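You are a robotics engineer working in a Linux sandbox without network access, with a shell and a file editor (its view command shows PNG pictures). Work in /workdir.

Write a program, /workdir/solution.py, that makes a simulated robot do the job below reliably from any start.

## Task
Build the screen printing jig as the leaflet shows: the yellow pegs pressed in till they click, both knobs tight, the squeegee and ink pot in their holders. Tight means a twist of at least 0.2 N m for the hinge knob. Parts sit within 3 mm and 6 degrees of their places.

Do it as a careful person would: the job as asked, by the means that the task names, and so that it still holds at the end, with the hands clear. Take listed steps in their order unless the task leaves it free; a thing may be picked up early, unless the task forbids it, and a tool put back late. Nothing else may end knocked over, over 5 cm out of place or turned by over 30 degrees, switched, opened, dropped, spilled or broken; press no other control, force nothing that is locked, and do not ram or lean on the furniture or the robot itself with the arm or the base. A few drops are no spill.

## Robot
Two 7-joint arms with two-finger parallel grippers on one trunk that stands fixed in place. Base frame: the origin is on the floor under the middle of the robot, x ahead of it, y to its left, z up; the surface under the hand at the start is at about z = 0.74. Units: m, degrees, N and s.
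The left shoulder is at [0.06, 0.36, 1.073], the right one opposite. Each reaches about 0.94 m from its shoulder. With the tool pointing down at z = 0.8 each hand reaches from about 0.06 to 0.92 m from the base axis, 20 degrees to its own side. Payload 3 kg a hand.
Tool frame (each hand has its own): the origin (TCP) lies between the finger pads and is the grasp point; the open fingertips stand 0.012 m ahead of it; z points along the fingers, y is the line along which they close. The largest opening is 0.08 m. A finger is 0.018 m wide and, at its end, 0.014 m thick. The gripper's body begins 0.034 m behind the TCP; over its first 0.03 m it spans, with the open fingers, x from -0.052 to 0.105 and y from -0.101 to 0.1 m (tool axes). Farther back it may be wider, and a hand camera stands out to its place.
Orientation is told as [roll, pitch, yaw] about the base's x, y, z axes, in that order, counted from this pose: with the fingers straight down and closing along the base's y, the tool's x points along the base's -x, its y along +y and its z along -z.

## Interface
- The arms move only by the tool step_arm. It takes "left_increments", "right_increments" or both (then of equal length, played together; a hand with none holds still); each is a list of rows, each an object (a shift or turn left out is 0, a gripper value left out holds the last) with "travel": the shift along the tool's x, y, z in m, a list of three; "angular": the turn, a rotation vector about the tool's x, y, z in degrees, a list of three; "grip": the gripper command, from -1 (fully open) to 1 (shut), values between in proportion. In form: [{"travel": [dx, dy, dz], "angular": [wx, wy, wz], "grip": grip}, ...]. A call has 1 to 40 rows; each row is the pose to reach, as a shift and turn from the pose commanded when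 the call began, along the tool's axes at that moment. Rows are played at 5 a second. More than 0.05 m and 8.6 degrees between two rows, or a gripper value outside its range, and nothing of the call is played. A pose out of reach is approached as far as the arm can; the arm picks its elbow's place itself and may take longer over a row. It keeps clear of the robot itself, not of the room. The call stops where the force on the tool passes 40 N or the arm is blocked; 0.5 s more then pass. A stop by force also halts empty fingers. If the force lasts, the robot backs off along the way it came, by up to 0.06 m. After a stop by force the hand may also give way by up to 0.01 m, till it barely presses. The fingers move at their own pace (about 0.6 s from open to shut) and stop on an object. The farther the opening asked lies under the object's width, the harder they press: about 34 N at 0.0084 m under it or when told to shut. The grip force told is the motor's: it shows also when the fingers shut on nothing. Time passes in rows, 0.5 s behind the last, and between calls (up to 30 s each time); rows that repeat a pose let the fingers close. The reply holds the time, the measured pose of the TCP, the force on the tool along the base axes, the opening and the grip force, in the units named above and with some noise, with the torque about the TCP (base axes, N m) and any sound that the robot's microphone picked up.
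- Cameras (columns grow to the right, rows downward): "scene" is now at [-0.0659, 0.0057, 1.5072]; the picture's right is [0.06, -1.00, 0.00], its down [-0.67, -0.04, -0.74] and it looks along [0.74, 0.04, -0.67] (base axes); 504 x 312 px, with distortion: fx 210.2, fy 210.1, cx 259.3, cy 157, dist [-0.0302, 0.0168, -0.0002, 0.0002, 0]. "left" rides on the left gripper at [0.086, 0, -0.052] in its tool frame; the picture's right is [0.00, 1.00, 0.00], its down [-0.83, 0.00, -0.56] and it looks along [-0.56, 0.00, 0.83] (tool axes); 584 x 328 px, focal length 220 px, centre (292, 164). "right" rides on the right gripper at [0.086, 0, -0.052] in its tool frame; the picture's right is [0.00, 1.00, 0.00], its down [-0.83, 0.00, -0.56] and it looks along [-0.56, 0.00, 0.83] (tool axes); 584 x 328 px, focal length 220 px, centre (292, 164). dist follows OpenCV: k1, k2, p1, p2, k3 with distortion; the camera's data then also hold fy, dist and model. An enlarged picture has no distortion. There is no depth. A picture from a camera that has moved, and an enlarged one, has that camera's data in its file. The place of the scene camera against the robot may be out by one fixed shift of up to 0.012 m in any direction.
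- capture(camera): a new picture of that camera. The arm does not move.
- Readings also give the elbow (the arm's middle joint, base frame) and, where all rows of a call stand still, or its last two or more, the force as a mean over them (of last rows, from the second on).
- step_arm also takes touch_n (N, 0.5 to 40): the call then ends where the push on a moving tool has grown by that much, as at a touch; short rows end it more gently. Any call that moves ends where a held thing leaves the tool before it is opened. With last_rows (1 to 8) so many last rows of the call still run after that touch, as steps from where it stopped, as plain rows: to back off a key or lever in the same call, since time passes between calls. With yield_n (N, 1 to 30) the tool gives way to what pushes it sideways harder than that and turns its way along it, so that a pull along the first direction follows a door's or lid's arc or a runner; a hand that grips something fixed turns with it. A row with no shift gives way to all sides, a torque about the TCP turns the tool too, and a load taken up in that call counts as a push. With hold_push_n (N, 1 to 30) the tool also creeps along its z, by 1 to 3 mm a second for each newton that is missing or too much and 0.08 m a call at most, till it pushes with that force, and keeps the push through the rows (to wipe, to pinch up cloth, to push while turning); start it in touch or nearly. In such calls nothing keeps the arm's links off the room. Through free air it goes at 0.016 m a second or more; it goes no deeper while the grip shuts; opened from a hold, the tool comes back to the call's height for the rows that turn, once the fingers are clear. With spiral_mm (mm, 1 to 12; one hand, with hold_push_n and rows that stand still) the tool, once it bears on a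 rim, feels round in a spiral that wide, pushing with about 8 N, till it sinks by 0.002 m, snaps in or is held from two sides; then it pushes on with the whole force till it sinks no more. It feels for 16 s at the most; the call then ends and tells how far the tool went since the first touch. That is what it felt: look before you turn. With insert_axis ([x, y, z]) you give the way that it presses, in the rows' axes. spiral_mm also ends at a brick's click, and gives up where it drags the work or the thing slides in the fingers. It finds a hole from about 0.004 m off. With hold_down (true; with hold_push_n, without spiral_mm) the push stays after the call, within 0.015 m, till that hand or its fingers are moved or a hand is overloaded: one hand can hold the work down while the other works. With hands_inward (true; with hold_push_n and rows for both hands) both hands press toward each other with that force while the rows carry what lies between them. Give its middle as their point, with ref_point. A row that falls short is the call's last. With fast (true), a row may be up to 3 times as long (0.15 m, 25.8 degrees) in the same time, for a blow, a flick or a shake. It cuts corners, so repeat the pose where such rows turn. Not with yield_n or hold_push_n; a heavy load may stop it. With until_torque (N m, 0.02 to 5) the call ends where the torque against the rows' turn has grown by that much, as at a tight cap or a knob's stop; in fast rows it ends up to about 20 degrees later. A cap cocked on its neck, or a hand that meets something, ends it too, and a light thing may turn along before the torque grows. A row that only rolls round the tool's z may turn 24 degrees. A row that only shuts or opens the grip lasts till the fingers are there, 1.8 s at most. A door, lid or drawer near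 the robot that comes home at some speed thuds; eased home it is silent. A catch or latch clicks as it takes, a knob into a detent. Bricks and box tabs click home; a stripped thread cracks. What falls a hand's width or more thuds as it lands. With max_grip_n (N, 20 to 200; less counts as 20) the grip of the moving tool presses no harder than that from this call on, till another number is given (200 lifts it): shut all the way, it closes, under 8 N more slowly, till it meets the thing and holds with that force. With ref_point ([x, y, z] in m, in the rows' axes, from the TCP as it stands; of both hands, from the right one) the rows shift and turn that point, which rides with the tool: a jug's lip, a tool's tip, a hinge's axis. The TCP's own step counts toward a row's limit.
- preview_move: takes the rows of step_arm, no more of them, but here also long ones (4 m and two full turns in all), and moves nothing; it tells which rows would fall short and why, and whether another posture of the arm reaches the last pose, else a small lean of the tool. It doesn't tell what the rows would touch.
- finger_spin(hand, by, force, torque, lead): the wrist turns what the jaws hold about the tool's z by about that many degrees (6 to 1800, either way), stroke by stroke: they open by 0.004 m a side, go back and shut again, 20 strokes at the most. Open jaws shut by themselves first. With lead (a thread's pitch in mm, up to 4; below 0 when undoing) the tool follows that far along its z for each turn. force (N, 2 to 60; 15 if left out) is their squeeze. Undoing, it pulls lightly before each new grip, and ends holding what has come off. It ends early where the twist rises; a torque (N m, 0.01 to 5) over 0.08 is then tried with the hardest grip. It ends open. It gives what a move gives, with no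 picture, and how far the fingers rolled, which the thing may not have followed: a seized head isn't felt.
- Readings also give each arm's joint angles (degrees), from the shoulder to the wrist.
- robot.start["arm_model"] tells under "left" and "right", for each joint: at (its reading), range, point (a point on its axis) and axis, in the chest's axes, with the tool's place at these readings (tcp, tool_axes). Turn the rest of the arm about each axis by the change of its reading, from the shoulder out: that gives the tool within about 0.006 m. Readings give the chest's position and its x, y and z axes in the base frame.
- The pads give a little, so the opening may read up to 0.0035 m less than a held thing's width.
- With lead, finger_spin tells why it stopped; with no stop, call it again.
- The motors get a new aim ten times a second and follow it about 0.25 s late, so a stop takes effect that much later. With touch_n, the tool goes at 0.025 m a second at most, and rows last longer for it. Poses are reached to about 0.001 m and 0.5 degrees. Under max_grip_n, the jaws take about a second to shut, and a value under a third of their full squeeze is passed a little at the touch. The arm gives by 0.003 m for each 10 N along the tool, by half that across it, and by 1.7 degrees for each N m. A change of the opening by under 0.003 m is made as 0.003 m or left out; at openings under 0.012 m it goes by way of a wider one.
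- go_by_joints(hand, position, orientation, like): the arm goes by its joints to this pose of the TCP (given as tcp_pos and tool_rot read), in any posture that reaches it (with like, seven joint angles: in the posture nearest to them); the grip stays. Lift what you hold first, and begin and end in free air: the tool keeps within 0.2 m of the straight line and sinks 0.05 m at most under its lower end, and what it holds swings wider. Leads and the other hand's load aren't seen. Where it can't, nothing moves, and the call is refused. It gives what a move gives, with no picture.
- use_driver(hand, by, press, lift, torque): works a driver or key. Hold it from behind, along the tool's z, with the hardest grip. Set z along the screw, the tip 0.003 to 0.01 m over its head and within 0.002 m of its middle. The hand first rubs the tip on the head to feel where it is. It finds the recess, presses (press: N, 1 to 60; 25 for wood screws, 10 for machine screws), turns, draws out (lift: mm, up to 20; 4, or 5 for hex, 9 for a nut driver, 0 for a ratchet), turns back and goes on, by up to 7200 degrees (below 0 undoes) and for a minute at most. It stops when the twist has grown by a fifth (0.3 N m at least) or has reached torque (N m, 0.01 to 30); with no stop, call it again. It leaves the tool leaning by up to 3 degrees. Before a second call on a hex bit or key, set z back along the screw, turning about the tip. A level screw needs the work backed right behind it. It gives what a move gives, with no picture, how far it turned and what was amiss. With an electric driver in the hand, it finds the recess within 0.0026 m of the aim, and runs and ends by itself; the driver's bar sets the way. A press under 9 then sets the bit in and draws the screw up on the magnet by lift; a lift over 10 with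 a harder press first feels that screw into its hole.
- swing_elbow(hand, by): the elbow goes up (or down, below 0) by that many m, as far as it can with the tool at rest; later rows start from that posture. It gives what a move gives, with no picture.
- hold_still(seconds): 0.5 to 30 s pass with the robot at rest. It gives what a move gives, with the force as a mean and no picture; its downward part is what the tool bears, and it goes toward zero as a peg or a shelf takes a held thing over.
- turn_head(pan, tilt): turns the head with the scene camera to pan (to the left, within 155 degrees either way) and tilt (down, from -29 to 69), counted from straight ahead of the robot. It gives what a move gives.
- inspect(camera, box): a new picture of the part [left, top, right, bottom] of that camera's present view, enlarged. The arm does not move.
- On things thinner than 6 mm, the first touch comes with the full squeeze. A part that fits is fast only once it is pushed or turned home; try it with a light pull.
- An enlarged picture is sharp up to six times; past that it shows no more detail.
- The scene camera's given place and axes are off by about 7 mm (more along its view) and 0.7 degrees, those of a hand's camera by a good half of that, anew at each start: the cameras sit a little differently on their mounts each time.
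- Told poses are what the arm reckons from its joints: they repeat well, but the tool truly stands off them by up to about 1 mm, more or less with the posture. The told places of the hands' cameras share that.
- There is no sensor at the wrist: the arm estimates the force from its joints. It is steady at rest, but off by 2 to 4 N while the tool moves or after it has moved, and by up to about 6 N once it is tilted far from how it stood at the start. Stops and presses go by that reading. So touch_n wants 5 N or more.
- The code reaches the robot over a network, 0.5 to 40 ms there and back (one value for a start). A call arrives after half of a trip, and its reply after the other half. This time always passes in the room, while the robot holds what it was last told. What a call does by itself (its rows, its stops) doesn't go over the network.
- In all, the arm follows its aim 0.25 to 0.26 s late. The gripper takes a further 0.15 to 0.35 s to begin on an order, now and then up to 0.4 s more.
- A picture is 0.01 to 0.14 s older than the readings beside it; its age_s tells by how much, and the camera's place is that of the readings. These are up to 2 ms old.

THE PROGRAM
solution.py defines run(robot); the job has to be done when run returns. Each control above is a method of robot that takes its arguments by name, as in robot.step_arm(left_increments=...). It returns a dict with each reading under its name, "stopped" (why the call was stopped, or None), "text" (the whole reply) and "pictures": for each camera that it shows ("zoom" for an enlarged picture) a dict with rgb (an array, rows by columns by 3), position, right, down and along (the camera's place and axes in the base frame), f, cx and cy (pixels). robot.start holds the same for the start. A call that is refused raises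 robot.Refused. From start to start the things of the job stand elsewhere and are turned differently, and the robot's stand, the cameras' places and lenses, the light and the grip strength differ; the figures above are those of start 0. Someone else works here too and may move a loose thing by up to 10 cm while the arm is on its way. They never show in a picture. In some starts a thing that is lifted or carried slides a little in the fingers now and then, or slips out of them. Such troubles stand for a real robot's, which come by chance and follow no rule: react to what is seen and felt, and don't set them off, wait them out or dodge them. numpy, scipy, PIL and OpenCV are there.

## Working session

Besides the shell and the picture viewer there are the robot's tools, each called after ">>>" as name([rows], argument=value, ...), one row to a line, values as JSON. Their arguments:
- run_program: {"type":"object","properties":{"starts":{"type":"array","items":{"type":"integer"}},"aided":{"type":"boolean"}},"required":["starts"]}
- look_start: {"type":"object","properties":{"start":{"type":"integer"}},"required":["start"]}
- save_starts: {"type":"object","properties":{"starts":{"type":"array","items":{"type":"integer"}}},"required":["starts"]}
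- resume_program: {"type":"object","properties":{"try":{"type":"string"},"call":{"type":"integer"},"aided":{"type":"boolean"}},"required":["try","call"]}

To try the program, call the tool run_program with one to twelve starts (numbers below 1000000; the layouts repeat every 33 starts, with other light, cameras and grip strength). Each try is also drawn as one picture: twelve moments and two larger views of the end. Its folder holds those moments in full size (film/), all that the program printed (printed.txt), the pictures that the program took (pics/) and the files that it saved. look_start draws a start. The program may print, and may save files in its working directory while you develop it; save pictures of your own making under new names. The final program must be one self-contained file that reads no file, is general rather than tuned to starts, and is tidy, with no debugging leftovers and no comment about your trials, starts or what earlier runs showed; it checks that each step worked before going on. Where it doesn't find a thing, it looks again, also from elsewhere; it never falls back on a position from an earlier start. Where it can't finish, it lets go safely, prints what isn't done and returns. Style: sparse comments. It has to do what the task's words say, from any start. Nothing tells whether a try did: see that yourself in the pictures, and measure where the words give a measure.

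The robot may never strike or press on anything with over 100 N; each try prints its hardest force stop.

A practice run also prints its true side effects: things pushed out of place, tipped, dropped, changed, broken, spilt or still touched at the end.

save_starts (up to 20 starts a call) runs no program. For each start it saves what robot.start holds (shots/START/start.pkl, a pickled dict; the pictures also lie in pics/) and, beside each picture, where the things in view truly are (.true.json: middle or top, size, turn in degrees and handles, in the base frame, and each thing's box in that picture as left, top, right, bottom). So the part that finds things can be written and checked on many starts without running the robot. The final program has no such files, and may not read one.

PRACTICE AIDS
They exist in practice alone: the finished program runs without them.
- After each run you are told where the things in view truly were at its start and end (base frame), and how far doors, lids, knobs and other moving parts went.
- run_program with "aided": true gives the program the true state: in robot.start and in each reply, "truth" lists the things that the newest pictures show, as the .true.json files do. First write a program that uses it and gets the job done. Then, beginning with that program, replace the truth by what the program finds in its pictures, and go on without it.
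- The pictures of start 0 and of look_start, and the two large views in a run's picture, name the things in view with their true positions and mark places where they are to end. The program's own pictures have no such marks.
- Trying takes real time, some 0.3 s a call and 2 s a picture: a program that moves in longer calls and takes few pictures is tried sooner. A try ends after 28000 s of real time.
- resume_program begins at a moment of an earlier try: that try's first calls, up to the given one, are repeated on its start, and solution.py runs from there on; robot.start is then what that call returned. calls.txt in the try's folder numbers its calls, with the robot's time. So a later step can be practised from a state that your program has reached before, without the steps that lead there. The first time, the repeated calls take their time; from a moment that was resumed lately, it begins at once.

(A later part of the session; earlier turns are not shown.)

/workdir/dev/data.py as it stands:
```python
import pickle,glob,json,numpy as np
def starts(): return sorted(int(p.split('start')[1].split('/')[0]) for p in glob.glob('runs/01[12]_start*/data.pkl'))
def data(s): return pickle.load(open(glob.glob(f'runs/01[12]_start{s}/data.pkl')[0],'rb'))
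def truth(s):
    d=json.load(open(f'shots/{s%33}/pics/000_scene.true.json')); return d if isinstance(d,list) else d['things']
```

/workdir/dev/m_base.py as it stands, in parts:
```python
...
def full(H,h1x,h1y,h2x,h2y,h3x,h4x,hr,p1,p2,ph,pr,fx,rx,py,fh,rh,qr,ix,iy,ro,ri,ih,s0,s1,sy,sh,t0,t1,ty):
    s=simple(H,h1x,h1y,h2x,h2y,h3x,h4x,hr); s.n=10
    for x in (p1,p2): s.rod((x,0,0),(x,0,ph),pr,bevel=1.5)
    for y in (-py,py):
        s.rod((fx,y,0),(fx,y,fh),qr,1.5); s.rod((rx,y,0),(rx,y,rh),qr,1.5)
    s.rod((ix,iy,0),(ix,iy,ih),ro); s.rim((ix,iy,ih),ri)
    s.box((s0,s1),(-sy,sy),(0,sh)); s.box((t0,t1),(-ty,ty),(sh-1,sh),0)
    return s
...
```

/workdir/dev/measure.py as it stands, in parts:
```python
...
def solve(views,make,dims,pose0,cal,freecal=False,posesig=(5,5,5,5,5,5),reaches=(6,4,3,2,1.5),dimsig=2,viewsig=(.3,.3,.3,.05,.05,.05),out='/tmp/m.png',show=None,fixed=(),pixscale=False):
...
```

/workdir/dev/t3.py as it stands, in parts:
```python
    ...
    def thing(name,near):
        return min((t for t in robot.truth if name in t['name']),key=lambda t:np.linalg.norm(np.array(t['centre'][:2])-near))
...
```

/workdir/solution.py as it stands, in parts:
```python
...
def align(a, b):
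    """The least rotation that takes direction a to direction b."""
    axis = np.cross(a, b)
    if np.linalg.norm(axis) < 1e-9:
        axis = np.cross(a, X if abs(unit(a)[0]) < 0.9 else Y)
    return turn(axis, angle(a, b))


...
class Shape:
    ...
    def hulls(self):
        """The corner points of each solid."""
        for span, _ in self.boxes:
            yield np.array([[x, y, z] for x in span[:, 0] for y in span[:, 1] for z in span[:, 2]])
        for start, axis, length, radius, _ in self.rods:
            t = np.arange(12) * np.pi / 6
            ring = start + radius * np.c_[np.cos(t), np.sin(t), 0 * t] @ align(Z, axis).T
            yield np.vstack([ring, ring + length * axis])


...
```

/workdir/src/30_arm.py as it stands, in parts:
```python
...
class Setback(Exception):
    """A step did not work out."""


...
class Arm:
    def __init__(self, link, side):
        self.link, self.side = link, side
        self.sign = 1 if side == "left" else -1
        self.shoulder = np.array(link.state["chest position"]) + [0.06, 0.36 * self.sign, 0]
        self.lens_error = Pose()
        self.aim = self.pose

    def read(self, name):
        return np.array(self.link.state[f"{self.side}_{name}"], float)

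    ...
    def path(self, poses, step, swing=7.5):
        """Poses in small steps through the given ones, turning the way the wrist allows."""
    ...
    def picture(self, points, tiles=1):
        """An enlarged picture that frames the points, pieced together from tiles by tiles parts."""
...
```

View /tmp/m1.png

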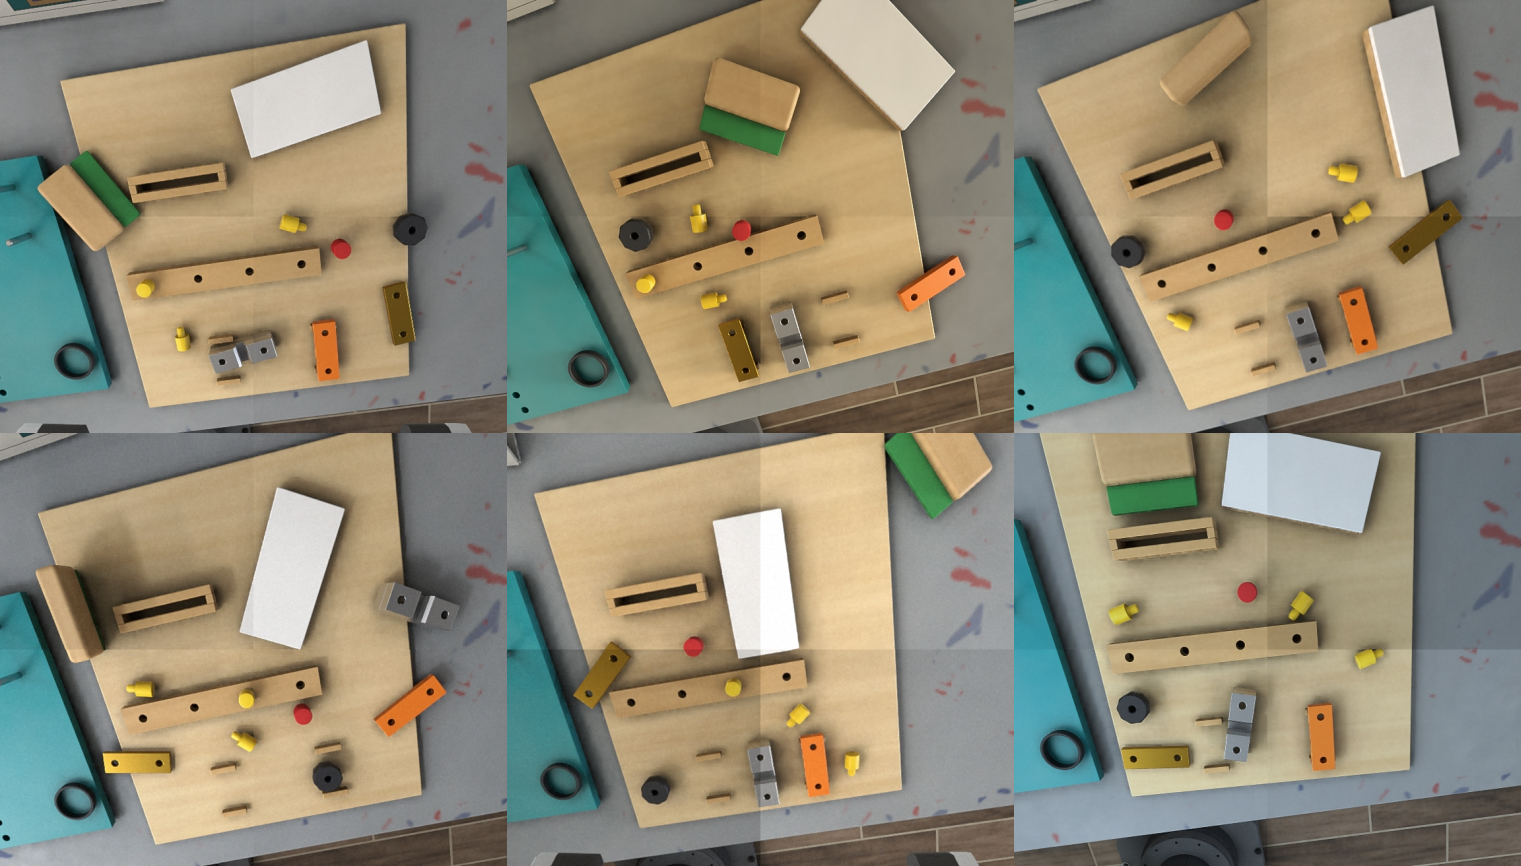

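```bash
cd /workdir && cat > src/10_geometry.py <<'EOF'
"""Builds the screen printing jig with two arms and their hand cameras."""

import cv2
import numpy as np
from scipy.spatial.transform import Rotation

MM = 0.001
X, Y, Z = np.eye(3)


class Setback(Exception):
    """A step did not work out."""


# ---------------------------------------------------------------- geometry

def norm(v):
    return np.linalg.norm(v, axis=-1)


def unit(v):
    v = np.asarray(v, float)
    return v / np.maximum(norm(v), 1e-12)[..., None]


def from_rotvec(v):
    return Rotation.from_rotvec(v, degrees=True).as_matrix()


def rotvec(R):
    return Rotation.from_matrix(R).as_rotvec(degrees=True)


def turn(axis, degrees):
    return from_rotvec(np.multiply.outer(degrees, unit(axis)))


def angle(a, b):
    return np.degrees(np.arccos(np.clip((unit(a) * unit(b)).sum(-1), -1, 1)))


def heading(v):
    return np.degrees(np.arctan2(v[..., 1], v[..., 0]))


def wrap(degrees, period=360):
    return (degrees + period / 2) % period - period / 2


def align(a, b):
    """The least rotation that takes direction a to direction b."""
    axis = np.cross(a, b)
    if norm(axis) < 1e-9:
        axis = np.cross(a, X if abs(unit(a)[0]) < 0.9 else Y)
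    return turn(axis, angle(a, b))


def circle(radius, count=12):
    return turn(Z, np.arange(count) * 360 / count) @ X * radius


def grid(xs, ys, zs):
    return np.stack(np.meshgrid(xs, ys, zs, indexing="ij"), -1).reshape(-1, 3).astype(float)


class Pose:
    """A rigid placement, or an array of them."""

    def __init__(self, p=(0, 0, 0), R=np.eye(3)):
        self.p, self.R = np.asarray(p, float), np.asarray(R, float)

    def __matmul__(self, other):
        if isinstance(other, Pose):
            return Pose(self.p + (self.R @ other.p[..., None])[..., 0], self.R @ other.R)
        return np.asarray(other, float) @ self.R.swapaxes(-1, -2) + (self.p[:, None] if self.p.ndim > 1 else self.p)

    def __getitem__(self, index):
        return Pose(self.p[index], self.R[index])

    def __len__(self):
        return len(self.p)

    def inv(self):
        back = self.R.swapaxes(-1, -2)
        return Pose(-(back @ self.p[..., None])[..., 0], back)

    def moved(self, shift):
        return Pose(self.p + shift, self.R)

    def raised(self, height):
        return self.moved(height * Z)

    def turned(self, R, about):
        return Pose(about + (R @ (self.p - about)[..., None])[..., 0], R @ self.R)


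def flat(x, y, z, yaw=0.0):
    return Pose((x, y, z), turn(Z, yaw))


class Shape:
    """Boxes and rods (given in mm), with the edges and the coloured spots that a camera can see of them."""

    def __init__(self, pitch=3.0):
        self.pitch = pitch
        self.boxes, self.rods = [], []
        self.edges = np.zeros((0, 12))  # centre of the rounding, tangent, outward, radius, side, weight
        self.spots, self.colours = np.zeros((0, 6)), np.zeros(0, int)

    def _edge(self, centre, tangent, outward, radius, side, weight):
        n = len(centre)
        columns = [centre * MM] + [np.broadcast_to(v, (n, 3)) for v in (tangent, outward)]
        columns += [np.full((n, 1), v) for v in (radius * MM, side, weight)]
        if weight:
            self.edges = np.vstack([self.edges, np.hstack(columns)])

    def _stations(self, low, high):
        n = int(np.clip(round((high - low) / self.pitch), 2, 24))
        return low + (high - low) * (np.arange(n) + 0.7) / (n + 0.4)

    def paint(self, colour, points, normals=Z):
        if colour is not None:
            points = np.asarray(points, float) * MM
            self.spots = np.vstack([self.spots, np.hstack([points, np.broadcast_to(normals, points.shape)])])
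            self.colours = np.r_[self.colours, [colour] * len(points)]
        return self

    def box(self, xs, ys, zs, colour=None, bevel=0.5, weight=1.0):
        span = np.sort([xs, ys, zs], axis=1).astype(float)
        self.boxes.append((span.T * MM, bevel * MM))
        for k in range(3):
            i, j = (k + 1) % 3, (k + 2) % 3
            along = self._stations(span[k, 0] + bevel, span[k, 1] - bevel)
            for a in (0, 1):
                for b in (0, 1):
                    outward = np.zeros(3)
                    outward[[i, j]] = 2 * a - 1, 2 * b - 1
                    centre = np.zeros((len(along), 3))
                    centre[:, k], centre[:, i], centre[:, j] = along, span[i, a], span[j, b]
                    self._edge(centre - bevel * outward, np.eye(3)[k], unit(outward), bevel, 0, weight)
                inner = [low + (high - low) * np.array([0.25, 0.75] if high - low < 40 else [0.07, 0.36, 0.64, 0.93])
                         for low, high in span]
                inner[k] = span[k, a]
                self.paint(colour, grid(*inner), np.eye(3)[k] * (2 * a - 1))
        return self

    def rim(self, centre, radius, weight=1.0, axis=Z, facing=0, bevel=0.0):
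        radial = circle(1, int(np.clip(2 * np.pi * radius / self.pitch, 16, 36))) @ align(Z, axis).T
        centres = np.array(centre) + (radius - bevel) * radial - bevel * facing * axis
        self._edge(centres, np.cross(axis, radial), unit(radial + facing * axis), bevel, 0, weight)
        return self

    def rod(self, start, end, radius, colour=None, bevel=0.5, weight=1.0, ends=(-1, 1)):
        start, end = np.array(start, float), np.array(end, float)
        axis, length = unit(end - start), norm(end - start)
        self.rods.append((start * MM, axis, length * MM, radius * MM, bevel * MM))
        centres = start + np.outer(self._stations(bevel, length - bevel), axis)
        radial = circle(1, 8) @ align(Z, axis).T
        for side in (-1, 1):
            self._edge(centres, axis, np.zeros(3), radius, side, weight)
            self.paint(colour, (start + end) / 2 + side * 0.22 * length * axis + radius * radial, radial)
        for facing in ends:
            centre = end if facing > 0 else start
            self.rim(centre, radius, weight, axis, facing, bevel).paint(colour, centre + 0.6 * radius * radial, facing * axis)
        return self

    def hides(self, points, eye, grow=None):
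        """Which of the points lie in or behind a solid, seen from the eye."""
        ray = eye - points
        ray[np.abs(ray) < 1e-9] = 1e-9
        hidden = np.zeros(len(points), bool)
        for span, bevel in self.boxes:
            inset = 0.15 * MM + 0.4 * bevel if grow is None else -grow
            a, b = (span[0] + inset - points) / ray, (span[1] - inset - points) / ray
            enter, leave = np.minimum(a, b).max(1), np.maximum(a, b).min(1)
            hidden |= (leave > np.maximum(enter, 0)) & (enter < 1)
        for start, axis, length, radius, bevel in self.rods:
            inset = 0.15 * MM + 0.4 * bevel if grow is None else -grow
            offset = points - start
            h, dh = offset @ axis, ray @ axis + 1e-12
            o, d = offset - np.outer(h, axis), ray - np.outer(dh, axis)
            dd, od = (d * d).sum(1) + 1e-15, (o * d).sum(1)
            gap = od ** 2 - dd * ((o * o).sum(1) - (radius - inset) ** 2)
            root = np.sqrt(np.maximum(gap, 0))
            a, b = (inset - h) / dh, (length - inset - h) / dh
            enter = np.maximum((-od - root) / dd, np.minimum(a, b))
            leave = np.minimum((-od + root) / dd, np.maximum(a, b))
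            hidden |= (gap > 0) & (leave > np.maximum(enter, 0)) & (enter < 1)
        return hidden

    def holds(self, points, grow):
        inside = np.zeros(points.shape[:-1], bool)
        for span, _ in self.boxes:
            inside |= ((points > span[0] - grow) & (points < span[1] + grow)).all(-1)
        for start, axis, length, radius, _ in self.rods:
            h = (points - start) @ axis
            inside |= (h > -grow) & (h < length + grow) & (norm(points - start - h[..., None] * axis) < radius + grow)
        return inside

    def outline(self, eye, most=None):
        """The edge points that the eye sees, their tangents and their weights."""
        edges = self.edges if most is None else self.edges[::-(-len(self.edges) // most)]
        centre, tangent, outward = edges[:, 0:3], edges[:, 3:6], edges[:, 6:9]
        radius, side, weight = edges[:, 9:].T
        normal = unit(np.cross(tangent, centre - eye))
        lean = (normal * outward).sum(1)
        normal *= np.where(side != 0, side, np.sign(lean))[:, None]
        crease = (side == 0) & (np.abs(lean) < 0.7) & (radius > 0)
        normal[crease] = outward[crease]
        points = centre + radius[:, None] * normal
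        weight = weight * np.where(crease, np.where(radius > 1.5 * MM, 0, 0.4), 1) * ~self.hides(points, eye)
        return points[weight > 0], tangent[weight > 0], weight[weight > 0]

    def patches(self, eye, up):
        """The lit coloured spots that the eye sees, and their colours."""
        points, normals = self.spots[:, :3], self.spots[:, 3:]
        seen = ((unit(eye - points) * normals).sum(1) > 0.3) & (normals @ up > -0.3)
        seen &= (normals @ up > 0.6) | ~np.isin(self.colours, MIRRORING)
        seen[seen] = ~self.hides(points[seen] + 0.3 * MM * normals[seen], eye)
        return points[seen], self.colours[seen]

    def hulls(self):
        """The corner points of each solid."""
        for span, _ in self.boxes:
            yield grid(*span.T)
        for start, axis, length, radius, _ in self.rods:
            ring = start + circle(radius) @ align(Z, axis).T
            yield np.vstack([ring, ring + length * axis])
EOF
cat > src/15_parts.py <<'EOF'


# ---------------------------------------------------------------- the things of the job (mm)

YELLOW, RED, ORANGE, BRASS, STEEL, BLACK, WHITE, BLUE, GREEN, PURPLE, TEAL, WOOD = range(12)
MIRRORING = (BRASS, STEEL)
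UPRIGHT, ON_SIDE, OVERTURNED = turn(X, np.array([0, 90, 180]))
BASE_HEIGHT = 15 * MM
TRAY_HEIGHT = 8.3 * MM


class Kind:
    """A shape, the ways it can lie, its symmetry about z (0: round) and where it can be pinched."""

    def __init__(self, name, shape, lies=(UPRIGHT,), period=360, pinches=()):
        self.name, self.shape, self.lies, self.period, self.pinches = name, shape, lies, period, pinches
        self.corners = np.vstack(list(shape.hulls()))
        self.middle = (self.corners.min(0) + self.corners.max(0)) / 2
        self.radius = norm(self.corners - self.middle).max()


class Thing:
    def __init__(self, kind, pose):
        self.kind, self.pose = kind, pose

    @property
    def middle(self):
        return self.pose @ self.kind.middle

    @property
    def corners(self):
        return self.pose @ self.kind.corners


def base_shape():
    shape = Shape(5).box((-120, 120), (-115, 115), (-12, 0), weight=0.8).paint(TEAL, grid((-110, -35, 40, 110), (-60, 60, 105), 0))
    shape.box((94.25, 115.75), (-41.7, 41.7), (0, 22), BLACK).paint(BLACK, circle(18.4, 8) + (-80, -91, 8))
    shape.rod((-80, -91, 0), (-80, -91, 8), 19.8, bevel=1, weight=0.6)
    for x, y in ((17, 36.5), (-63, 36.5), (-88.5, 0), (-108, 0)):
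        shape.rim((x, y, 0), 3.45)
    for x in (15, -60):
        shape.rod((x, 0, 0), (x, 0, 7.5), 3.9, weight=0)
    for y in (-85, 85):
        shape.rod((53, y, 0), (53, y, 35), 3, weight=0.3, ends=()).rod((97, y, 0), (97, y, 48), 3, weight=0.3, ends=())
    return shape


def stud_shape(radius, length, colour):
    return Shape(2).rod((0, 0, 0), (0, 0, 9), 3.5, colour, 1, ends=(-1,)).rod((0, 0, 9), (0, 0, 9 + length), radius, colour, 0.7)


def bar_shape(height, colour):
    shape = Shape()
    if colour == STEEL:
        shape.box((-33, 33), (-11, 11), (0, 11), weight=0.5).paint(STEEL, grid((-28, -12, 12, 28), (-6, 6), 0), -Z)
        shape.box((-33, -6.5), (-11, 11), (11, height), STEEL).box((6.5, 33), (-11, 11), (11, height), STEEL)
    else:
        shape.box((-33, 33), (-11, 11), (0, height), colour)
    for centre in grid((-22, 22), 0, (0, height)):
        shape.rim(centre, 3.5)
    return shape


def knob_shape():
    shape = Shape(2.5).rod((0, 0, 0), (0, 0, 7), 8, BLACK, ends=(-1,), weight=0.6).rod((0, 0, 7), (0, 0, 19), 14.2, BLACK, 1)
    return shape.rim((0, 0, 19), 3.3).rim((0, 0, 0), 3.3)


def platen_shape():
    return Shape(4).box((-57, 57), (-28, 28), (0, 10), weight=0.5).box((-57, 57), (-28, 28), (10, 14), WHITE)


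def screen_shape():
    shape = Shape(6).box((-176, -29), (-51, 51), (1, 2), weight=0).paint(PURPLE, grid((-160, -130, -75, -45), (-34, 34), 2))
    for xs in ((-190, -176), (-29, -15)):
        shape.box(xs, (-65, 65), (0, 16))
    for side in (-1, 1):
        shape.box((-176, -29), (51 * side, 65 * side), (0, 16)).box((-15, 7), (60 * side, 72 * side), (2, 13), weight=0.6)
    return shape.rod((0, -95, 7), (0, 95, 7), 4).paint(STEEL, grid(0, (-40, -20, 20, 40), 11))


def squeegee_shape():
    return Shape(3.5).box((-35, 35), (-3, 3), (0, 20), GREEN).box((-36, 36), (-9, 9), (20, 55), WOOD, 3)


def pot_shape():
    shape = Shape().rod((0, 0, 0), (0, 0, 32), 16, bevel=1, ends=(-1,)).rod((0, 0, 32), (0, 0, 44), 16.5, WHITE, 1)
    return shape.paint(BLUE, circle(16) + 4 * Z, circle(1)).paint(BLUE, circle(9, 8), -Z)


ANY_WAY = (UPRIGHT, ON_SIDE, OVERTURNED)
BASE = Kind("base", base_shape())
PEG = Kind("peg", stud_shape(7, 15, YELLOW), ANY_WAY, 0)
BUMPER = Kind("bumper", stud_shape(8, 17, RED), ANY_WAY, 0)
PLATEN = Kind("platen", platen_shape(), period=180)
SHIM = Kind("shim", bar_shape(8, ORANGE), (UPRIGHT, ON_SIDE), 180)
BLOCK = Kind("block", bar_shape(22, STEEL), ANY_WAY, 180)
SCREEN = Kind("screen", screen_shape())
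KEEPER = Kind("keeper", bar_shape(6, BRASS), (UPRIGHT, ON_SIDE), 180)
KNOB = Kind("knob", knob_shape(), ANY_WAY, 0)
POT = Kind("ink pot", pot_shape(), ANY_WAY, 0)
SQUEEGEE = Kind("squeegee", squeegee_shape(), ANY_WAY, 180)
EOF
cat > src/20_vision.py <<'EOF'


# ---------------------------------------------------------------- pictures

def camera_pose(picture):
    axes = np.c_[picture["right"], picture["down"], picture["along"]]
    return Pose(picture["position"], Rotation.from_matrix(axes).as_matrix())


def stitch(tiles):
    """One picture, with its focal length and centre, from a grid of parts that were each exposed on their own."""
    first = tiles[0][0]
    f, centre = first["f"], np.array([first["cx"], first["cy"]])
    h, w = first["rgb"].shape[:2]
    whole = np.zeros((h * len(tiles), w * len(tiles), 3), np.float32)
    for j, row in enumerate(tiles):
        for i, tile in enumerate(row):
            k = tile["f"] / f
            shift = [tile["cx"], tile["cy"]] + k * ([i * w, j * h] - centre)
            part = cv2.warpAffine(np.float32(tile["rgb"]), np.c_[k * np.eye(2), shift], (w, h),
                                  flags=cv2.WARP_INVERSE_MAP | cv2.INTER_LINEAR, borderMode=cv2.BORDER_REPLICATE)
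            rows, columns = slice(j * h, j * h + h), slice(i * w, i * w + w)
            seams = [(whole[rows, i * w - 1], part[:, 0])] * (i > 0) + [(whole[j * h - 1, columns], part[0])] * (j > 0)
            gain = np.median(np.vstack([(a + 1) / (b + 1) for a, b in seams]), axis=0) if seams else 1
            whole[rows, columns] = part * gain
    return whole, f, centre


def fingers_shape(width):
    shape = Shape()
    for side in (-1, 1):
        for inner, outer, zs in ((0, 14.5, (-5.5, 12)), (5, 20, (-14, -5.5)), (10, 26, (-35, -14))):
            shape.box((-9, 9), side * (width / MM / 2 + np.array([inner, outer])), zs, weight=0)
    return shape


def ramp(x, zero, one):
    return np.clip((x - zero) / (one - zero), 0, 1)


def sample(image, pixels):
    """Values of an image at pixels (rows by columns by 2), 0 outside it."""
    pixels = np.clip(pixels, -9, 9999).astype(np.float32)
    return cv2.remap(image, pixels[..., 0], pixels[..., 1], cv2.INTER_LINEAR)


class View:
    """A picture of a hand camera."""

    def __init__(self, tiles, arm):
        rgb, self.f, self.centre = stitch(tiles)
        self.rgb = np.uint8(np.clip(rgb * (125 / np.median(rgb[::4, ::4].mean(2))) ** 0.5, 0, 255))
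        self.size = np.array(rgb.shape[1::-1])
        self.arm, self.told = arm, camera_pose(tiles[0][0])
        self.fingers = Thing(Kind("fingers", fingers_shape(arm.width)), arm.pose)
        self.lab = cv2.GaussianBlur(cv2.cvtColor(self.rgb / np.float32(255), cv2.COLOR_RGB2Lab), (0, 0), 0.8)
        self.cache = {}

    @property
    def pose(self):
        return self.told @ self.arm.lens_error

    def project(self, points):
        seen = (points - self.pose.p) @ self.pose.R
        return self.centre + self.f * seen[..., :2] / np.maximum(seen[..., 2:], 0.005)

    def ground(self, pixels, z):
        """The points at height z that the pixels show."""
        rays = np.c_[(pixels - self.centre) / self.f, np.ones(len(pixels))] @ self.pose.R.T
        return self.pose.p + rays * (z - self.pose.p[2]) / np.minimum(rays[:, 2:], -0.01)

    def scale(self, point):
        """Pixels to the metre at a point."""
        return self.f / max((point - self.pose.p) @ self.pose.R[:, 2], 0.03)

    def shows(self, points, others=()):
        pixels = self.project(points)
        seen = ((pixels > 3) & (pixels < self.size - 4)).all(1)
        for other in (self.fingers, *others):
            back = other.pose.inv()
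            seen[seen] = ~other.kind.shape.hides(back @ points[seen], back @ self.pose.p, 0.8 * MM * (other is self.fingers))
        return seen

    def directions(self, blur):
        """Edge direction (as a doubled angle) and strength, spread over about `blur` pixels, and the map's stride."""
        level = int(np.clip(round(np.log2(max(blur, 1))), 0, 5))
        if level not in self.cache:
            stride = 2 ** max(level - 1, 0)
            if level == 0:
                gx, gy = (cv2.Sobel(self.lab, -1, *order, scale=1 / 8) for order in ((1, 0), (0, 1)))
                xx, yy, xy = (gx * gx).sum(2), (gy * gy).sum(2), (gx * gy).sum(2)
                field = np.dstack([xx - yy, 2 * xy]) / (xx + yy + 3)[..., None]
            else:
                field = cv2.GaussianBlur(self.directions(1)[0], (0, 0), 0.8 * 2 ** level)[::stride, ::stride]
                field = field * np.float32(max(1, 0.45 * 2 ** level))
                field /= np.maximum(norm(field), 1)[..., None]
            self.cache[level] = np.ascontiguousarray(field), stride
        return self.cache[level]

    def colour(self, colour):
        """How well each pixel fits a colour, 0 to 255."""
        if ("colour", colour) not in self.cache:
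            if "hsv" not in self.cache:
                rgb = cv2.GaussianBlur(self.rgb, (0, 0), 1) * np.float32(self.arm.balance / 255)
                self.cache["hsv"] = np.float16(cv2.cvtColor(rgb, cv2.COLOR_RGB2HSV))
            hue, saturation, value = np.float32(self.cache["hsv"]).transpose(2, 0, 1)
            middle, spread, saturations, values = COLOURS[colour]
            fit = ramp(np.abs(wrap(hue - middle)), 1.5 * spread, spread)
            for level, (low, high) in ((saturation, saturations), (value, values)):
                fit *= ramp(level, low - 0.08, low) * ramp(level, high + 0.08, high)
            self.cache["colour", colour] = np.uint8(255 * fit)
        return self.cache["colour", colour]


COLOURS = {  # hue, its spread, range of saturation, range of value
    YELLOW: (50, 9, (0.62, 1), (0.3, 2)),
    RED: (357, 10, (0.55, 1), (0.25, 2)),
    ORANGE: (24, 8, (0.62, 1), (0.35, 2)),
    BRASS: (46, 9, (0.6, 1), (0.15, 2)),
    STEEL: (0, 180, (0, 0.2), (0.22, 2)),
    BLACK: (0, 180, (0, 0.4), (0, 0.3)),
    WHITE: (0, 180, (0, 0.18), (0.66, 2)),
    BLUE: (222, 16, (0.5, 1), (0.15, 2)),
    GREEN: (130, 22, (0.45, 1), (0.12, 2)),
    PURPLE: (268, 16, (0.35, 1), (0.2, 2)),
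    TEAL: (184, 12, (0.5, 1), (0.2, 2)),
    WOOD: (33, 5, (0.33, 0.68), (0.3, 2)),
}


class Sighting:
    """The edge points and coloured spots of a thing that one view shows."""

    def __init__(self, view, kind, pose, others=(), most=None):
        self.view = view
        eye = pose.inv() @ view.pose.p
        points, tangents, weights = kind.shape.outline(eye, most)
        spots, colours = kind.shape.patches(eye, pose.R[2])
        seen = view.shows(pose @ np.vstack([points, spots]), others)
        edge, spot = seen[:len(points)], seen[len(points):]
        self.points, self.tangents, self.weights = points[edge], tangents[edge], weights[edge]
        self.spots, self.colours = spots[spot], colours[spot]
        self.share = self.weights.sum() / max(weights.sum(), 1e-9)

    def trace(self, pose):
        """The edge points' pixels and their unit normals."""
        pixels = self.view.project(pose @ self.points)
        along = unit(self.view.project(pose @ (self.points + 1e-4 * self.tangents)) - pixels)
        return pixels, along[..., ::-1] * (-1, 1)

    def edge_score(self, pixels, normals, blur):
        field, stride = self.view.directions(blur)
        found = sample(field, pixels / stride)
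        x, y = normals[..., 0], normals[..., 1]
        return (found[..., 0] * (x * x - y * y) + found[..., 1] * 2 * x * y) @ self.weights / self.weights.sum()

    def colour_score(self, pixels):
        shares = [sample(self.view.colour(colour), pixels[:, self.colours == colour]).mean(1) / 255
                  for colour in set(self.colours)]
        return np.mean(shares, axis=0) if shares else np.full(len(pixels), 0.5)

    def match(self, pose, reach):
        """The picture's edges within reach (pixels) of the outline: pixels, normals and weights."""
        pixels, normals = self.trace(pose)
        steps = np.arange(-np.ceil(reach) - 2, np.ceil(reach) + 3)
        line = pixels[:, None] + steps[:, None] * normals[:, None]
        along = normals[:, None, ::-1] * (-1.5, 1.5)
        profile = sum(sample(self.view.lab, np.clip(line + k * along, 0, self.view.size - 1)) for k in (-1, 0, 1)) / 3
        slope = norm(profile[:, 2:] - profile[:, :-2])
        before, here, after, steps = slope[:, :-2], slope[:, 1:-1], slope[:, 2:], steps[2:-2]
        merit = np.sqrt(here) * (here >= np.maximum(before, after)) * np.exp(-(steps / reach) ** 2)
        best = np.arange(len(merit)), merit.argmax(1)
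        bend = np.minimum(before[best] - 2 * here[best] + after[best], -1e-6)
        offset = steps[best[1]] + np.clip((before[best] - after[best]) / (2 * bend), -0.5, 0.5)
        return pixels + offset[:, None] * normals, normals, self.weights * ramp(here[best], 1.5, 6) * (merit[best] > 0)


def sightings(views, kind, pose, others, most=None):
    middle = pose @ kind.middle
    near = [other for other in others if norm(other.middle - middle) < other.kind.radius + kind.radius + 0.03]
    seen = [Sighting(view, kind, pose, near, most) for view in views]
    return [s for s in seen if len(s.points) >= 8 and s.share > 0.15]


def jiggle(views, kind, pose, spread, tolerance, others=(), rounds=5):
    """Random search for the pose that suits the views best. The spread is a 6 by 6 matrix (m, degrees)."""
    random = np.random.default_rng(0)
    seen = sightings(views, kind, pose, others, 150)
    if not seen:
        return pose
    middle, mean, root = pose @ kind.middle, np.zeros(6), spread
    inverse = np.linalg.pinv(spread)
    for _ in range(rounds):
        steps = np.vstack([mean, mean + random.standard_normal((200, 6)) @ root])
        poses = pose.turned(from_rotvec(steps[:, 3:]), middle).moved(steps[:, :3])
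        score = -0.002 * ((steps @ inverse) ** 2).sum(1)
        for s in seen:
            edges = s.edge_score(*s.trace(poses), tolerance * s.view.scale(middle))
            score += (edges + 0.5 * s.colour_score(s.view.project(poses @ s.spots))) * s.share / len(seen)
        order = np.argsort(-score)
        elite = steps[order[:16]]
        root = np.linalg.cholesky(np.cov(elite.T) + 0.15 * root.T @ root + 1e-14 * np.eye(6)).T
        mean = elite[:8].mean(0)
    return poses[order[0]]


def spread_of(shift, tilt, spin, axes=np.eye(3)):
    """A spread of shifts (mm) and turns (degrees) along the given axes."""
    spread = np.zeros((6, 6))
    spread[:3, :3] = (axes * np.multiply(shift, MM)).T
    spread[3:, 3:] = (axes * [*np.broadcast_to(tilt, 2), spin]).T
    return spread


def adjust(kind, pose, matches, expected, spread, softness, arms=()):
    """Least squares fit of the pose, and of the given arms' camera errors, to matched edges."""
    middle = pose @ kind.middle
    count = 6 + 6 * len(arms) + 3 * len(matches)
    prior, offset = np.zeros((count, count)), np.zeros(count)
    prior[:6, :6] = np.linalg.inv(spread.T @ spread)
    offset[:6] = np.r_[middle - expected @ kind.middle, rotvec(pose.R @ expected.R.T)]
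    for i, arm in enumerate(arms):
        own = slice(6 + 6 * i, 12 + 6 * i)
        prior[own, own] = np.diag(np.repeat([4 * MM, 0.5], 3) ** -2.0)
        offset[own] = np.r_[arm.lens_error.p, rotvec(arm.lens_error.R)]
    blocks = []
    for i, (sighting, (pixels, normals, weights)) in enumerate(matches):
        view, points = sighting.view, pose @ sighting.points
        seen = view.pose.inv() @ points
        slope = np.c_[normals, -(normals * seen[:, :2]).sum(1) / seen[:, 2]] * view.f / seen[:, 2:]
        world = slope @ view.pose.R.T
        J = np.zeros((len(points), count))
        J[:, :6] = np.c_[world, np.radians(np.cross(points - middle, world))]
        if view.arm in arms:
            J[:, 6 + 6 * arms.index(view.arm):][:, :6] = -np.c_[slope, np.radians(np.cross(seen, slope))]
        # Each view may be out a little, most of all in its distance.
        own = slice(count - 3 * i - 3, count - 3 * i)
        ray = middle - view.pose.p
        J[:, own] = world
        prior[own, own] = np.linalg.inv((0.3 * MM) ** 2 * np.eye(3) + np.outer(ray, ray) * (0.2 * MM / kind.radius) ** 2)
        soft = max(softness * view.scale(middle), 0.6)
        blocks.append((J, ((view.project(points) - pixels) * normals).sum(1), weights / soft ** 2, np.full(len(J), soft)))
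    J, error, weights, soft = (np.concatenate(column) for column in zip(*blocks))
    step = np.zeros(count)
    for k in range(8):
        w = weights / (1 + ((error + J @ step) / soft / (1 + 3 * (k == 0))) ** 2)
        step = -np.linalg.solve(J.T @ (J * w[:, None]) + prior, J.T @ (w * error) + prior @ offset)
    for i, arm in enumerate(arms):
        arm.lens_error = arm.lens_error @ Pose(step[6 + 6 * i:9 + 6 * i], from_rotvec(step[9 + 6 * i:12 + 6 * i]))
    return pose.turned(from_rotvec(step[3:6]), middle).moved(step[:3])


def refine(views, kind, pose, spread, others=(), expected=None, reaches=(2.5, 1.5, 1.0)):
    """The pose whose outline lies on the views' edges, and how well it does (0 to 1)."""
    expected = pose if expected is None else expected
    for reach in np.multiply(reaches, MM):
        matches = [(s, s.match(pose, max(reach * s.view.scale(pose @ kind.middle), 1.5)))
                   for s in sightings(views, kind, pose, others)]
        if not matches:
            return pose, 0.0
        pose = adjust(kind, pose, matches, expected, spread, 0.3 * reach)
    return pose, quality(views, kind, pose, others)


def quality(views, kind, pose, others=()):
    scores, shares = [], []
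    for s in sightings(views, kind, pose, others):
        slack = max(0.6 * MM * s.view.scale(pose @ kind.middle), 1.0)
        pixels, normals, weights = s.match(pose, 2 * slack)
        near = weights / (1 + (norm(pixels - s.trace(pose)[0]) / slack) ** 4)
        colours = s.colour_score(s.view.project(pose @ s.spots)[None])[0]
        scores.append(near.sum() / s.weights.sum() * (0.4 + 0.6 * colours))
        shares.append(s.share)
    return np.dot(scores, shares) / max(sum(shares), 0.3)


def guesses(view, kind, level, allowed):
    """Likely poses of a kind that lies at about the given height, the best first."""
    tolerance = max(kind.radius / 14, MM)
    stride = max(int(tolerance * view.scale(view.ground(view.size[None] / 2, level)[0])), 1)
    gate = np.max([view.colour(colour)[::stride, ::stride] for colour in set(kind.shape.colours) - {BLACK if kind is BASE else -1}], axis=0)
    field, coarse = view.directions(4 * stride)
    pixels = np.argwhere(cv2.blur(gate, (5, 5)) > 90)[:, ::-1] * stride
    if kind.radius < 0.05:
        pixels = pixels[[sample(cv2.dilate(norm(field), np.ones((5, 5))), p[None] / coarse)[0] > 0.3 for p in [pixels[:32000]]][0]] if len(pixels) else pixels
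    spots = view.ground(pixels, level)
    keep = allowed(spots)
    pixels, spots = pixels[keep], spots[keep]
    cells = np.unique(np.floor(spots[:, :2] / max(0.07, 2 * kind.radius)), axis=0, return_inverse=True)[1].ravel()
    found = []
    for cell in np.unique(cells):
        here = pixels[cells == cell]
        if len(here) < 6:
            continue
        for lie in kind.lies:
            period = kind.period if abs(lie[2, 2]) > 0.5 else 360
            height = level - ((kind.corners - kind.middle) @ lie[2]).min()
            centre = view.ground(here.mean(0)[None], height)[0]
            scores, turns = [], turn(Z, np.arange(0, max(period, 1), 15 if kind.radius < 0.025 else 7.5)) @ lie
            for R in turns:
                pose = Pose(centre - R @ kind.middle, R)
                s = Sighting(view, kind, pose, most=120)
                if len(s.points) < 8:
                    scores.append(np.zeros(len(here)))
                    continue
                shifts = (here - here.mean(0))[:, None]
                outline, normals = s.trace(pose)
                colours = s.colour_score(view.project(pose @ s.spots) + shifts)
                scores.append(s.edge_score(outline + shifts, normals, stride) * (0.3 + 0.7 * colours) * min(1, 0.4 + s.share))
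            best, which = np.max(scores, axis=0), np.argmax(scores, axis=0)
            for _ in range(3):
                i = best.argmax()
                if best[i] > 0.15:
                    R = turns[which[i]]
                    found.append((best[i], Pose(view.ground(here[i:i + 1], height)[0] - R @ kind.middle, R)))
                best[norm(here - here[i]) < 10 * stride] = 0
    return sorted(found, key=lambda f: -f[0])


def settle(views, first, kind, pose, others):
    """Turns a guess from the first view into a fitted pose and its quality."""
    tolerance = max(kind.radius / 14, MM)
    ray = unit(pose @ kind.middle - first.pose.p)
    spread = spread_of(tolerance / MM, 8 if kind.radius < 0.08 else 2, 5)
    spread[2, :3] = 7 * MM * ray
    pose = jiggle(views, kind, pose, spread, 1.5 * tolerance, others)
    pose = jiggle(views, kind, pose, spread * 0.4, 0.6 * tolerance, others)
    return refine(views, kind, pose, spread_of(5, 10, 10), others)


def calibrate(views, pose):
    """Finds the base, and from it how each hand camera really sits on its mount."""
    arms = list({view.arm.side: view.arm for view in views}.values())
    matches = []
    for view in views:
        own = jiggle([view], BASE, pose, spread_of(5, 0.5, 1.5), 4 * MM)
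        own = jiggle([view], BASE, own, spread_of(2, 0.5, 0.5), 1.5 * MM)
        own, score = refine([view], BASE, own, spread_of(5, 1, 2))
        if score > 0.4:
            matches += [(s, s.match(own, 2)) for s in sightings([view], BASE, own, ())]
    if any(sum(s.view.arm is arm for s, _ in matches) < 3 for arm in arms):
        raise Setback("the base is not seen well enough")
    level = flat(*pose.p, heading(pose.R[:, 0]))
    for softness in (5, 2, 0.5, 0.3):
        pose = adjust(BASE, pose, matches, level, spread_of(20, 0.05, 5), softness * MM, arms)
    return pose
EOF
cat > dev/off.py <<'EOF'
import sys,time,pickle; sys.path.insert(0,'dev')
from data import *
from PIL import Image
for f in sorted(glob.glob('src/[12]*.py')): exec(compile(open(f).read(),f,'exec'))
np.set_printoptions(precision=2,suppress=True,linewidth=200)
cv2.setNumThreads(1)
class FakeArm:
    def __init__(s,side): s.side=side; s.lens_error=Pose(); s.balance=np.ones(3); s.sign=1 if side=='left' else -1
def load_views(s,cal=None):
    d=data(s); arms={k:FakeArm(k) for k in('right','left')}; out={}
    for k,side,p,R,w,g in d['views']:
        a=arms[side]; a.pose=Pose(p,R); a.width=w
        if cal: a.lens_error=Pose(*cal[side]); a.balance=cal.get(side+'b',np.ones(3))
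        out.setdefault(k if k=='cal' else side,[]).append(View(g,a))
    return arms,out
def draw(v,things,s=1.0,crop=None):
    im=cv2.resize(v.rgb,None,fx=s,fy=s,interpolation=cv2.INTER_CUBIC)
    for t in things:
        S=Sighting(v,t.kind,t.pose)
        for q in v.project(t.pose@S.points): cv2.circle(im,(int((q[0]+.5)*s*16-8),int((q[1]+.5)*s*16-8)),12,(255,0,255),-1,cv2.LINE_AA,4)
    return im
def sheet(ims,nc,out):
    h=max(i.shape[0] for i in ims); w=max(i.shape[1] for i in ims)
    M=np.zeros((h*-(-len(ims)//nc),w*nc,3),np.uint8)
    for k,i in enumerate(ims): M[k//nc*h:k//nc*h+i.shape[0],k%nc*w:k%nc*w+i.shape[1]]=i
    Image.fromarray(M).save(out)
EOF
cat > dev/o_cal.py <<'EOF'
exec(open('dev/off.py').read())
cals={}
for s in starts():
    arms,V=load_views(s); t0=time.time(); vs=V['cal']
    G=guesses(vs[2],BASE,0.743,lambda p:(p[:,0]<0.95)&(p[:,0]>0.5)); t1=time.time()
    pose,q=max((settle(vs[2:3],vs[2],BASE,g,()) for sc,g in G[:3]),key=lambda r:r[1])
    pose=calibrate(vs,pose); t=[t for t in truth(s) if 'base' in t['name']][0]
    print(s,'%.2f %.2f'%(G[0][0],q),(pose.p-[*t['centre'][:2],0.755])*1000,'%.2f'%wrap(heading(pose.R[:,0])-t['yaw']-90),'q',np.array([quality([v],BASE,pose) for v in vs]),arms['right'].lens_error.p*1000,'%.1f %.1f'%(t1-t0,time.time()-t1))
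    cals[s]={k:(a.lens_error.p,a.lens_error.R) for k,a in arms.items()}; cals[s]['base']=(pose.p,pose.R)
pickle.dump(cals,open('dev/cals.pkl','wb'))
EOF
python dev/o_cal.py
```

```text
0 0.41 0.94 [ 0.06 -0.26 -0.35] -0.15 q [0.96 0.89 0.94 0.9  0.92 0.92 0.91 0.94] [-2.02 -4.82  1.39] 0.3 0.6Traceback (most recent call last):
  File "/workdir/dev/o_cal.py", line 7, in <module>
    pose=calibrate(vs,pose); t=[t for t in truth(s) if 'base' in t['name']][0]
  File "src/20_vision.py", line 342, in calibrate
    raise Setback("the base is not seen well enough")
Setback: the base is not seen well enough
```

```bash
cd /workdir && cat > /tmp/d.py <<'EOF'
exec(open('dev/off.py').read())
for s in starts():
    arms,V=load_views(s); vs=V['cal']; t=[t for t in truth(s) if 'base' in t['name']][0]
    G=guesses(vs[2],BASE,0.743,lambda p:(p[:,0]<0.95)&(p[:,0]>0.5))
    out=[]
    for sc,g in G[:3]:
        p,q=settle(vs[2:3],vs[2],BASE,g,()); out.append('%.2f y%.0f->%.0f %s q%.2f'%(sc,wrap(heading(g.R[:,0])-t['yaw']-90),wrap(heading(p.R[:,0])-t['yaw']-90),np.round((p.p-[*t['centre'][:2],0.755])*1000),q))
    print(s,' | '.join(out))
EOF
python /tmp/d.py
```

```text
0 0.41 y0->0 [-3.  3.  3.] q0.94
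1 0.23 y90->92 [0. 5. 1.] q0.16
2 0.25 y0->-0 [ 1. -1.  5.] q0.96 | 0.19 y0->-0 [ 1. -1.  5.] q0.96
3 0.28 y8->0 [-0. -2. -3.] q0.96
4 0.27 y8->0 [-0. -1.  1.] q0.91
5 0.24 y8->0 [ 3. -0.  2.] q0.95
6 0.37 y2->0 [-1.  2.  8.] q0.98 | 0.23 y-6->0 [-1.  2.  8.] q0.98
7 0.32 y0->0 [3. 1. 2.] q0.97
8 0.29 y8->-0 [1. 2. 3.] q0.92
9 0.30 y0->-0 [-2. -5.  4.] q0.94
10 0.24 y0->-0 [ 5. -3.  0.] q0.96
11 0.20 y90->91 [-1.  8. -1.] q0.15
12 0.45 y0->-0 [-1.  3. -5.] q0.95
13 0.24 y0->-0 [ 0. -3.  2.] q0.96
```

```bash
cd /workdir && python - <<'EOF'
s=open('src/20_vision.py').read()
a=s.index('def guesses('); b=s.index('def settle(')
s=s[:a]+'''def guesses(view, kind, level, allowed):
    """Likely poses of a kind that lies at about the given height, the best first."""
    stride = max(int(kind.tolerance * view.scale(view.ground(view.size[None] / 2, level)[0])), 1)
    gate = np.max([view.colour(colour)[::stride, ::stride] for colour in kind.colours], axis=0)
    pixels = np.argwhere(cv2.blur(gate, (5, 5)) > 90)[:, ::-1] * stride
    if kind.radius < 0.05:
        field, coarse = view.directions(1)
        busy = cv2.blur(norm(field[::2, ::2]), (6 * stride, 6 * stride))
        pixels = pixels[busy[pixels[:, 1] // 2, pixels[:, 0] // 2] > 0.05]
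    spots = view.ground(pixels, level)
    pixels, spots = pixels[allowed(spots)], spots[allowed(spots)]
    cells = np.floor(spots[:, :2] / max(0.08, 2 * kind.radius)) @ (1000, 1)
    found = []
    for cell in np.unique(cells):
        here = pixels[cells == cell][:8000]
        for lie in kind.lies if len(here) > 5 else ():
            period = kind.period if abs(lie[2, 2]) > 0.5 else 360 if kind.period == 0 or kind is SQUEEGEE else 180
            yaws = np.arange(0, max(period, 1), 15 if kind.radius < 0.03 else 7.5 if kind.radius < 0.1 else 5)
            height = level - ((kind.corners - kind.middle) @ lie[2]).min()
            centre = view.ground(here.mean(0)[None], height)[0]
            shifts = (here - here.mean(0))[:, None]
            scores, turns = np.zeros((len(yaws), len(here))), turn(Z, yaws) @ lie
            for score, R in zip(scores, turns):
                pose = Pose(centre - R @ kind.middle, R)
                s = Sighting(view, kind, pose, most=120, whole=True)
                if len(s.points):
                    outline, normals = s.trace(pose)
                    colours = s.colour_score(view.project(pose @ s.spots) + shifts)
                    score[:] = s.edge_score(outline + shifts, normals, stride) * (0.3 + 0.7 * colours)
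            for _ in range(5):
                j, i = np.unravel_index(scores.argmax(), scores.shape)
                if scores[j, i] > 0.1:
                    middle = view.ground(here[i:i + 1], height)[0]
                    found.append((scores[j, i], Pose(middle - turns[j] @ kind.middle, turns[j])))
                scores[np.ix_(np.abs(wrap(yaws - yaws[j], max(period, 1))) < 50, norm(here - here[i]) < 8 * stride)] = 0
    return [pose for _, pose in sorted(found, key=lambda f: -f[0])]


'''+s[b:]
s=s.replace('''    tolerance = max(kind.radius / 14, MM)
    ray =''','''    tolerance = kind.tolerance
    ray =''')
s=s.replace('''def __init__(self, view, kind, pose, others=(), most=None):''','''def __init__(self, view, kind, pose, others=(), most=None, whole=False):''')
s=s.replace('''        seen = view.shows(pose @ np.vstack([points, spots]), others)
''','''        seen = np.ones(len(points) + len(spots), bool) if whole else view.shows(pose @ np.vstack([points, spots]), others)
''')
s=s.replace('''def calibrate(views, pose):''','''def find(views, kind, count, level, allowed, others):
    """Up to count things of a kind that the views show, apart from the others."""
    def apart(pose, things):
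        return not any(thing.kind.shape.holds(thing.pose.inv() @ (pose @ kind.core), 0).mean() > 0.25 for thing in things)

    def best():
        chosen = []
        for score, pose in sorted(tried, key=lambda t: -t[0]):
            if score > kind.pass_mark and len(chosen) < count and apart(pose, others + chosen):
                chosen.append(Thing(kind, pose, score))
        return chosen

    tried = []
    for view in views:
        budget = 5 + 2 * count
        for guess in guesses(view, kind, level, allowed):
            sure = [thing for thing in best() if thing.score > 0.75]
            if len(sure) == count or not budget:
                break
            if apart(guess, others + sure):
                budget -= 1
                pose, score = settle(views, view, kind, guess, others)
                if -0.02 < (pose @ kind.corners)[:, 2].min() - level < 0.03:
                    tried.append((score, pose))
        if sum(thing.score > 0.75 for thing in best()) == count:
            break
    return best()


def calibrate(views, pose):''')
open('src/20_vision.py','w').write(s)
s=open('src/15_parts.py').read()
s=s.replace('''        self.radius = norm(self.corners - self.middle).max()
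''','''        self.radius = norm(self.corners - self.middle).max()
        self.tolerance = max(self.radius / 14, MM)
        self.colours = set(shape.colours[:1]) | set(shape.colours) - {BLACK, STEEL}
        self.pass_mark = 0.5
        inside = grid(*np.linspace(self.corners.min(0), self.corners.max(0), 9)[1:-1].T)
        self.core = inside[shape.holds(inside, 0)]
''').replace('''    def __init__(self, kind, pose):
        self.kind, self.pose = kind, pose''','''    def __init__(self, kind, pose, score=1.0):
        self.kind, self.pose, self.score = kind, pose, score''')
open('src/15_parts.py','w').write(s)
s=open('dev/o_cal.py').read()
s=s.replace("""    G=guesses(vs[2],BASE,0.743,lambda p:(p[:,0]<0.95)&(p[:,0]>0.5)); t1=time.time()
    pose,q=max((settle(vs[2:3],vs[2],BASE,g,()) for sc,g in G[:3]),key=lambda r:r[1])
""","""    b=find(vs[2:3],BASE,1,0.743,lambda p:(p[:,0]<0.95)&(p[:,0]>0.5),[])[0]; t1=time.time(); pose,q=b.pose,b.score
""").replace("'%.2f %.2f'%(G[0][0],q)","'%.2f'%q")
open('dev/o_cal.py','w').write(s)
EOF
python dev/o_cal.py
```

```text
0 0.94 [ 0.06 -0.26 -0.35] -0.15 q [0.96 0.89 0.94 0.9  0.92 0.92 0.91 0.94] [-2.02 -4.82  1.39] 0.4 0.5
1 0.94 [-0.33  0.15 -0.48] -0.11 q [0.94 0.82 0.91 0.93 0.87 0.92 0.92 0.95] [ 2.13  0.59 -5.18] 0.4 0.5
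2 0.96 [ 0.09 -0.6   0.02] -0.10 q [0.93 0.74 0.94 0.82 0.86 0.87 0.84 0.85] [ 1.9  -1.13  5.57] 0.4 0.5
3 0.96 [ 0.63 -0.66 -0.19] -0.16 q [0.85 0.87 0.81 0.9  0.86 0.83 0.86 0.88] [-1.23 -1.35 -2.76] 0.3 0.5
4 0.91 [-0.1  -0.61  0.95] -0.06 q [0.83 0.6  0.89 0.67 0.83 0.68 0.71 0.79] [0.66 0.63 0.22] 0.3 0.5
5 0.95 [-0.08 -0.59 -0.25] -0.10 q [0.89 0.82 0.77 0.84 0.74 0.89 0.8  0.82] [ 2.36 -1.02  1.2 ] 0.4 0.5
6 0.98 [-0.43 -0.08  1.24] -0.40 q [0.67 0.67 0.58 0.8  0.63 0.78 0.71 0.7 ] [ 0.71 -3.31  5.61] 0.4 0.6
7 0.97 [0.49 0.03 0.99] -0.06 q [0.8  0.63 0.88 0.76 0.77 0.85 0.75 0.67] [1.99 0.53 1.09] 0.3 0.6
8 0.92 [-0.08 -0.23  0.21] -0.09 q [0.92 0.94 0.88 0.9  0.88 0.92 0.88 0.89] [ 1.33 -1.79  1.96] 0.4 0.6
9 0.94 [ 0.56 -1.55  1.39] -0.26 q [0.87 0.68 0.86 0.79 0.83 0.92 0.86 0.8 ] [-4.07  1.2   4.57] 0.4 0.6
10 0.96 [-0.27 -0.85 -0.76] -0.13 q [0.81 0.84 0.88 0.84 0.88 0.96 0.94 0.91] [4.18 0.52 1.95] 0.4 0.5
11 0.95 [0.49 1.01 0.16] -0.08 q [0.92 0.8  0.88 0.84 0.84 0.83 0.8  0.93] [ 1.1   1.06 -8.34] 0.4 0.6
12 0.95 [ 0.72 -0.28  0.24] -0.01 q [0.85 0.77 0.84 0.78 0.76 0.94 0.73 0.88] [-1.63 -0.94 -5.65] 0.4 0.6
13 0.96 [-0.89 -1.23 -0.4 ] -0.40 q [0.47 0.8  0.7  0.65 0.64 0.82 0.62 0.61] [1.49 0.88 3.65] 0.4 0.6
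```

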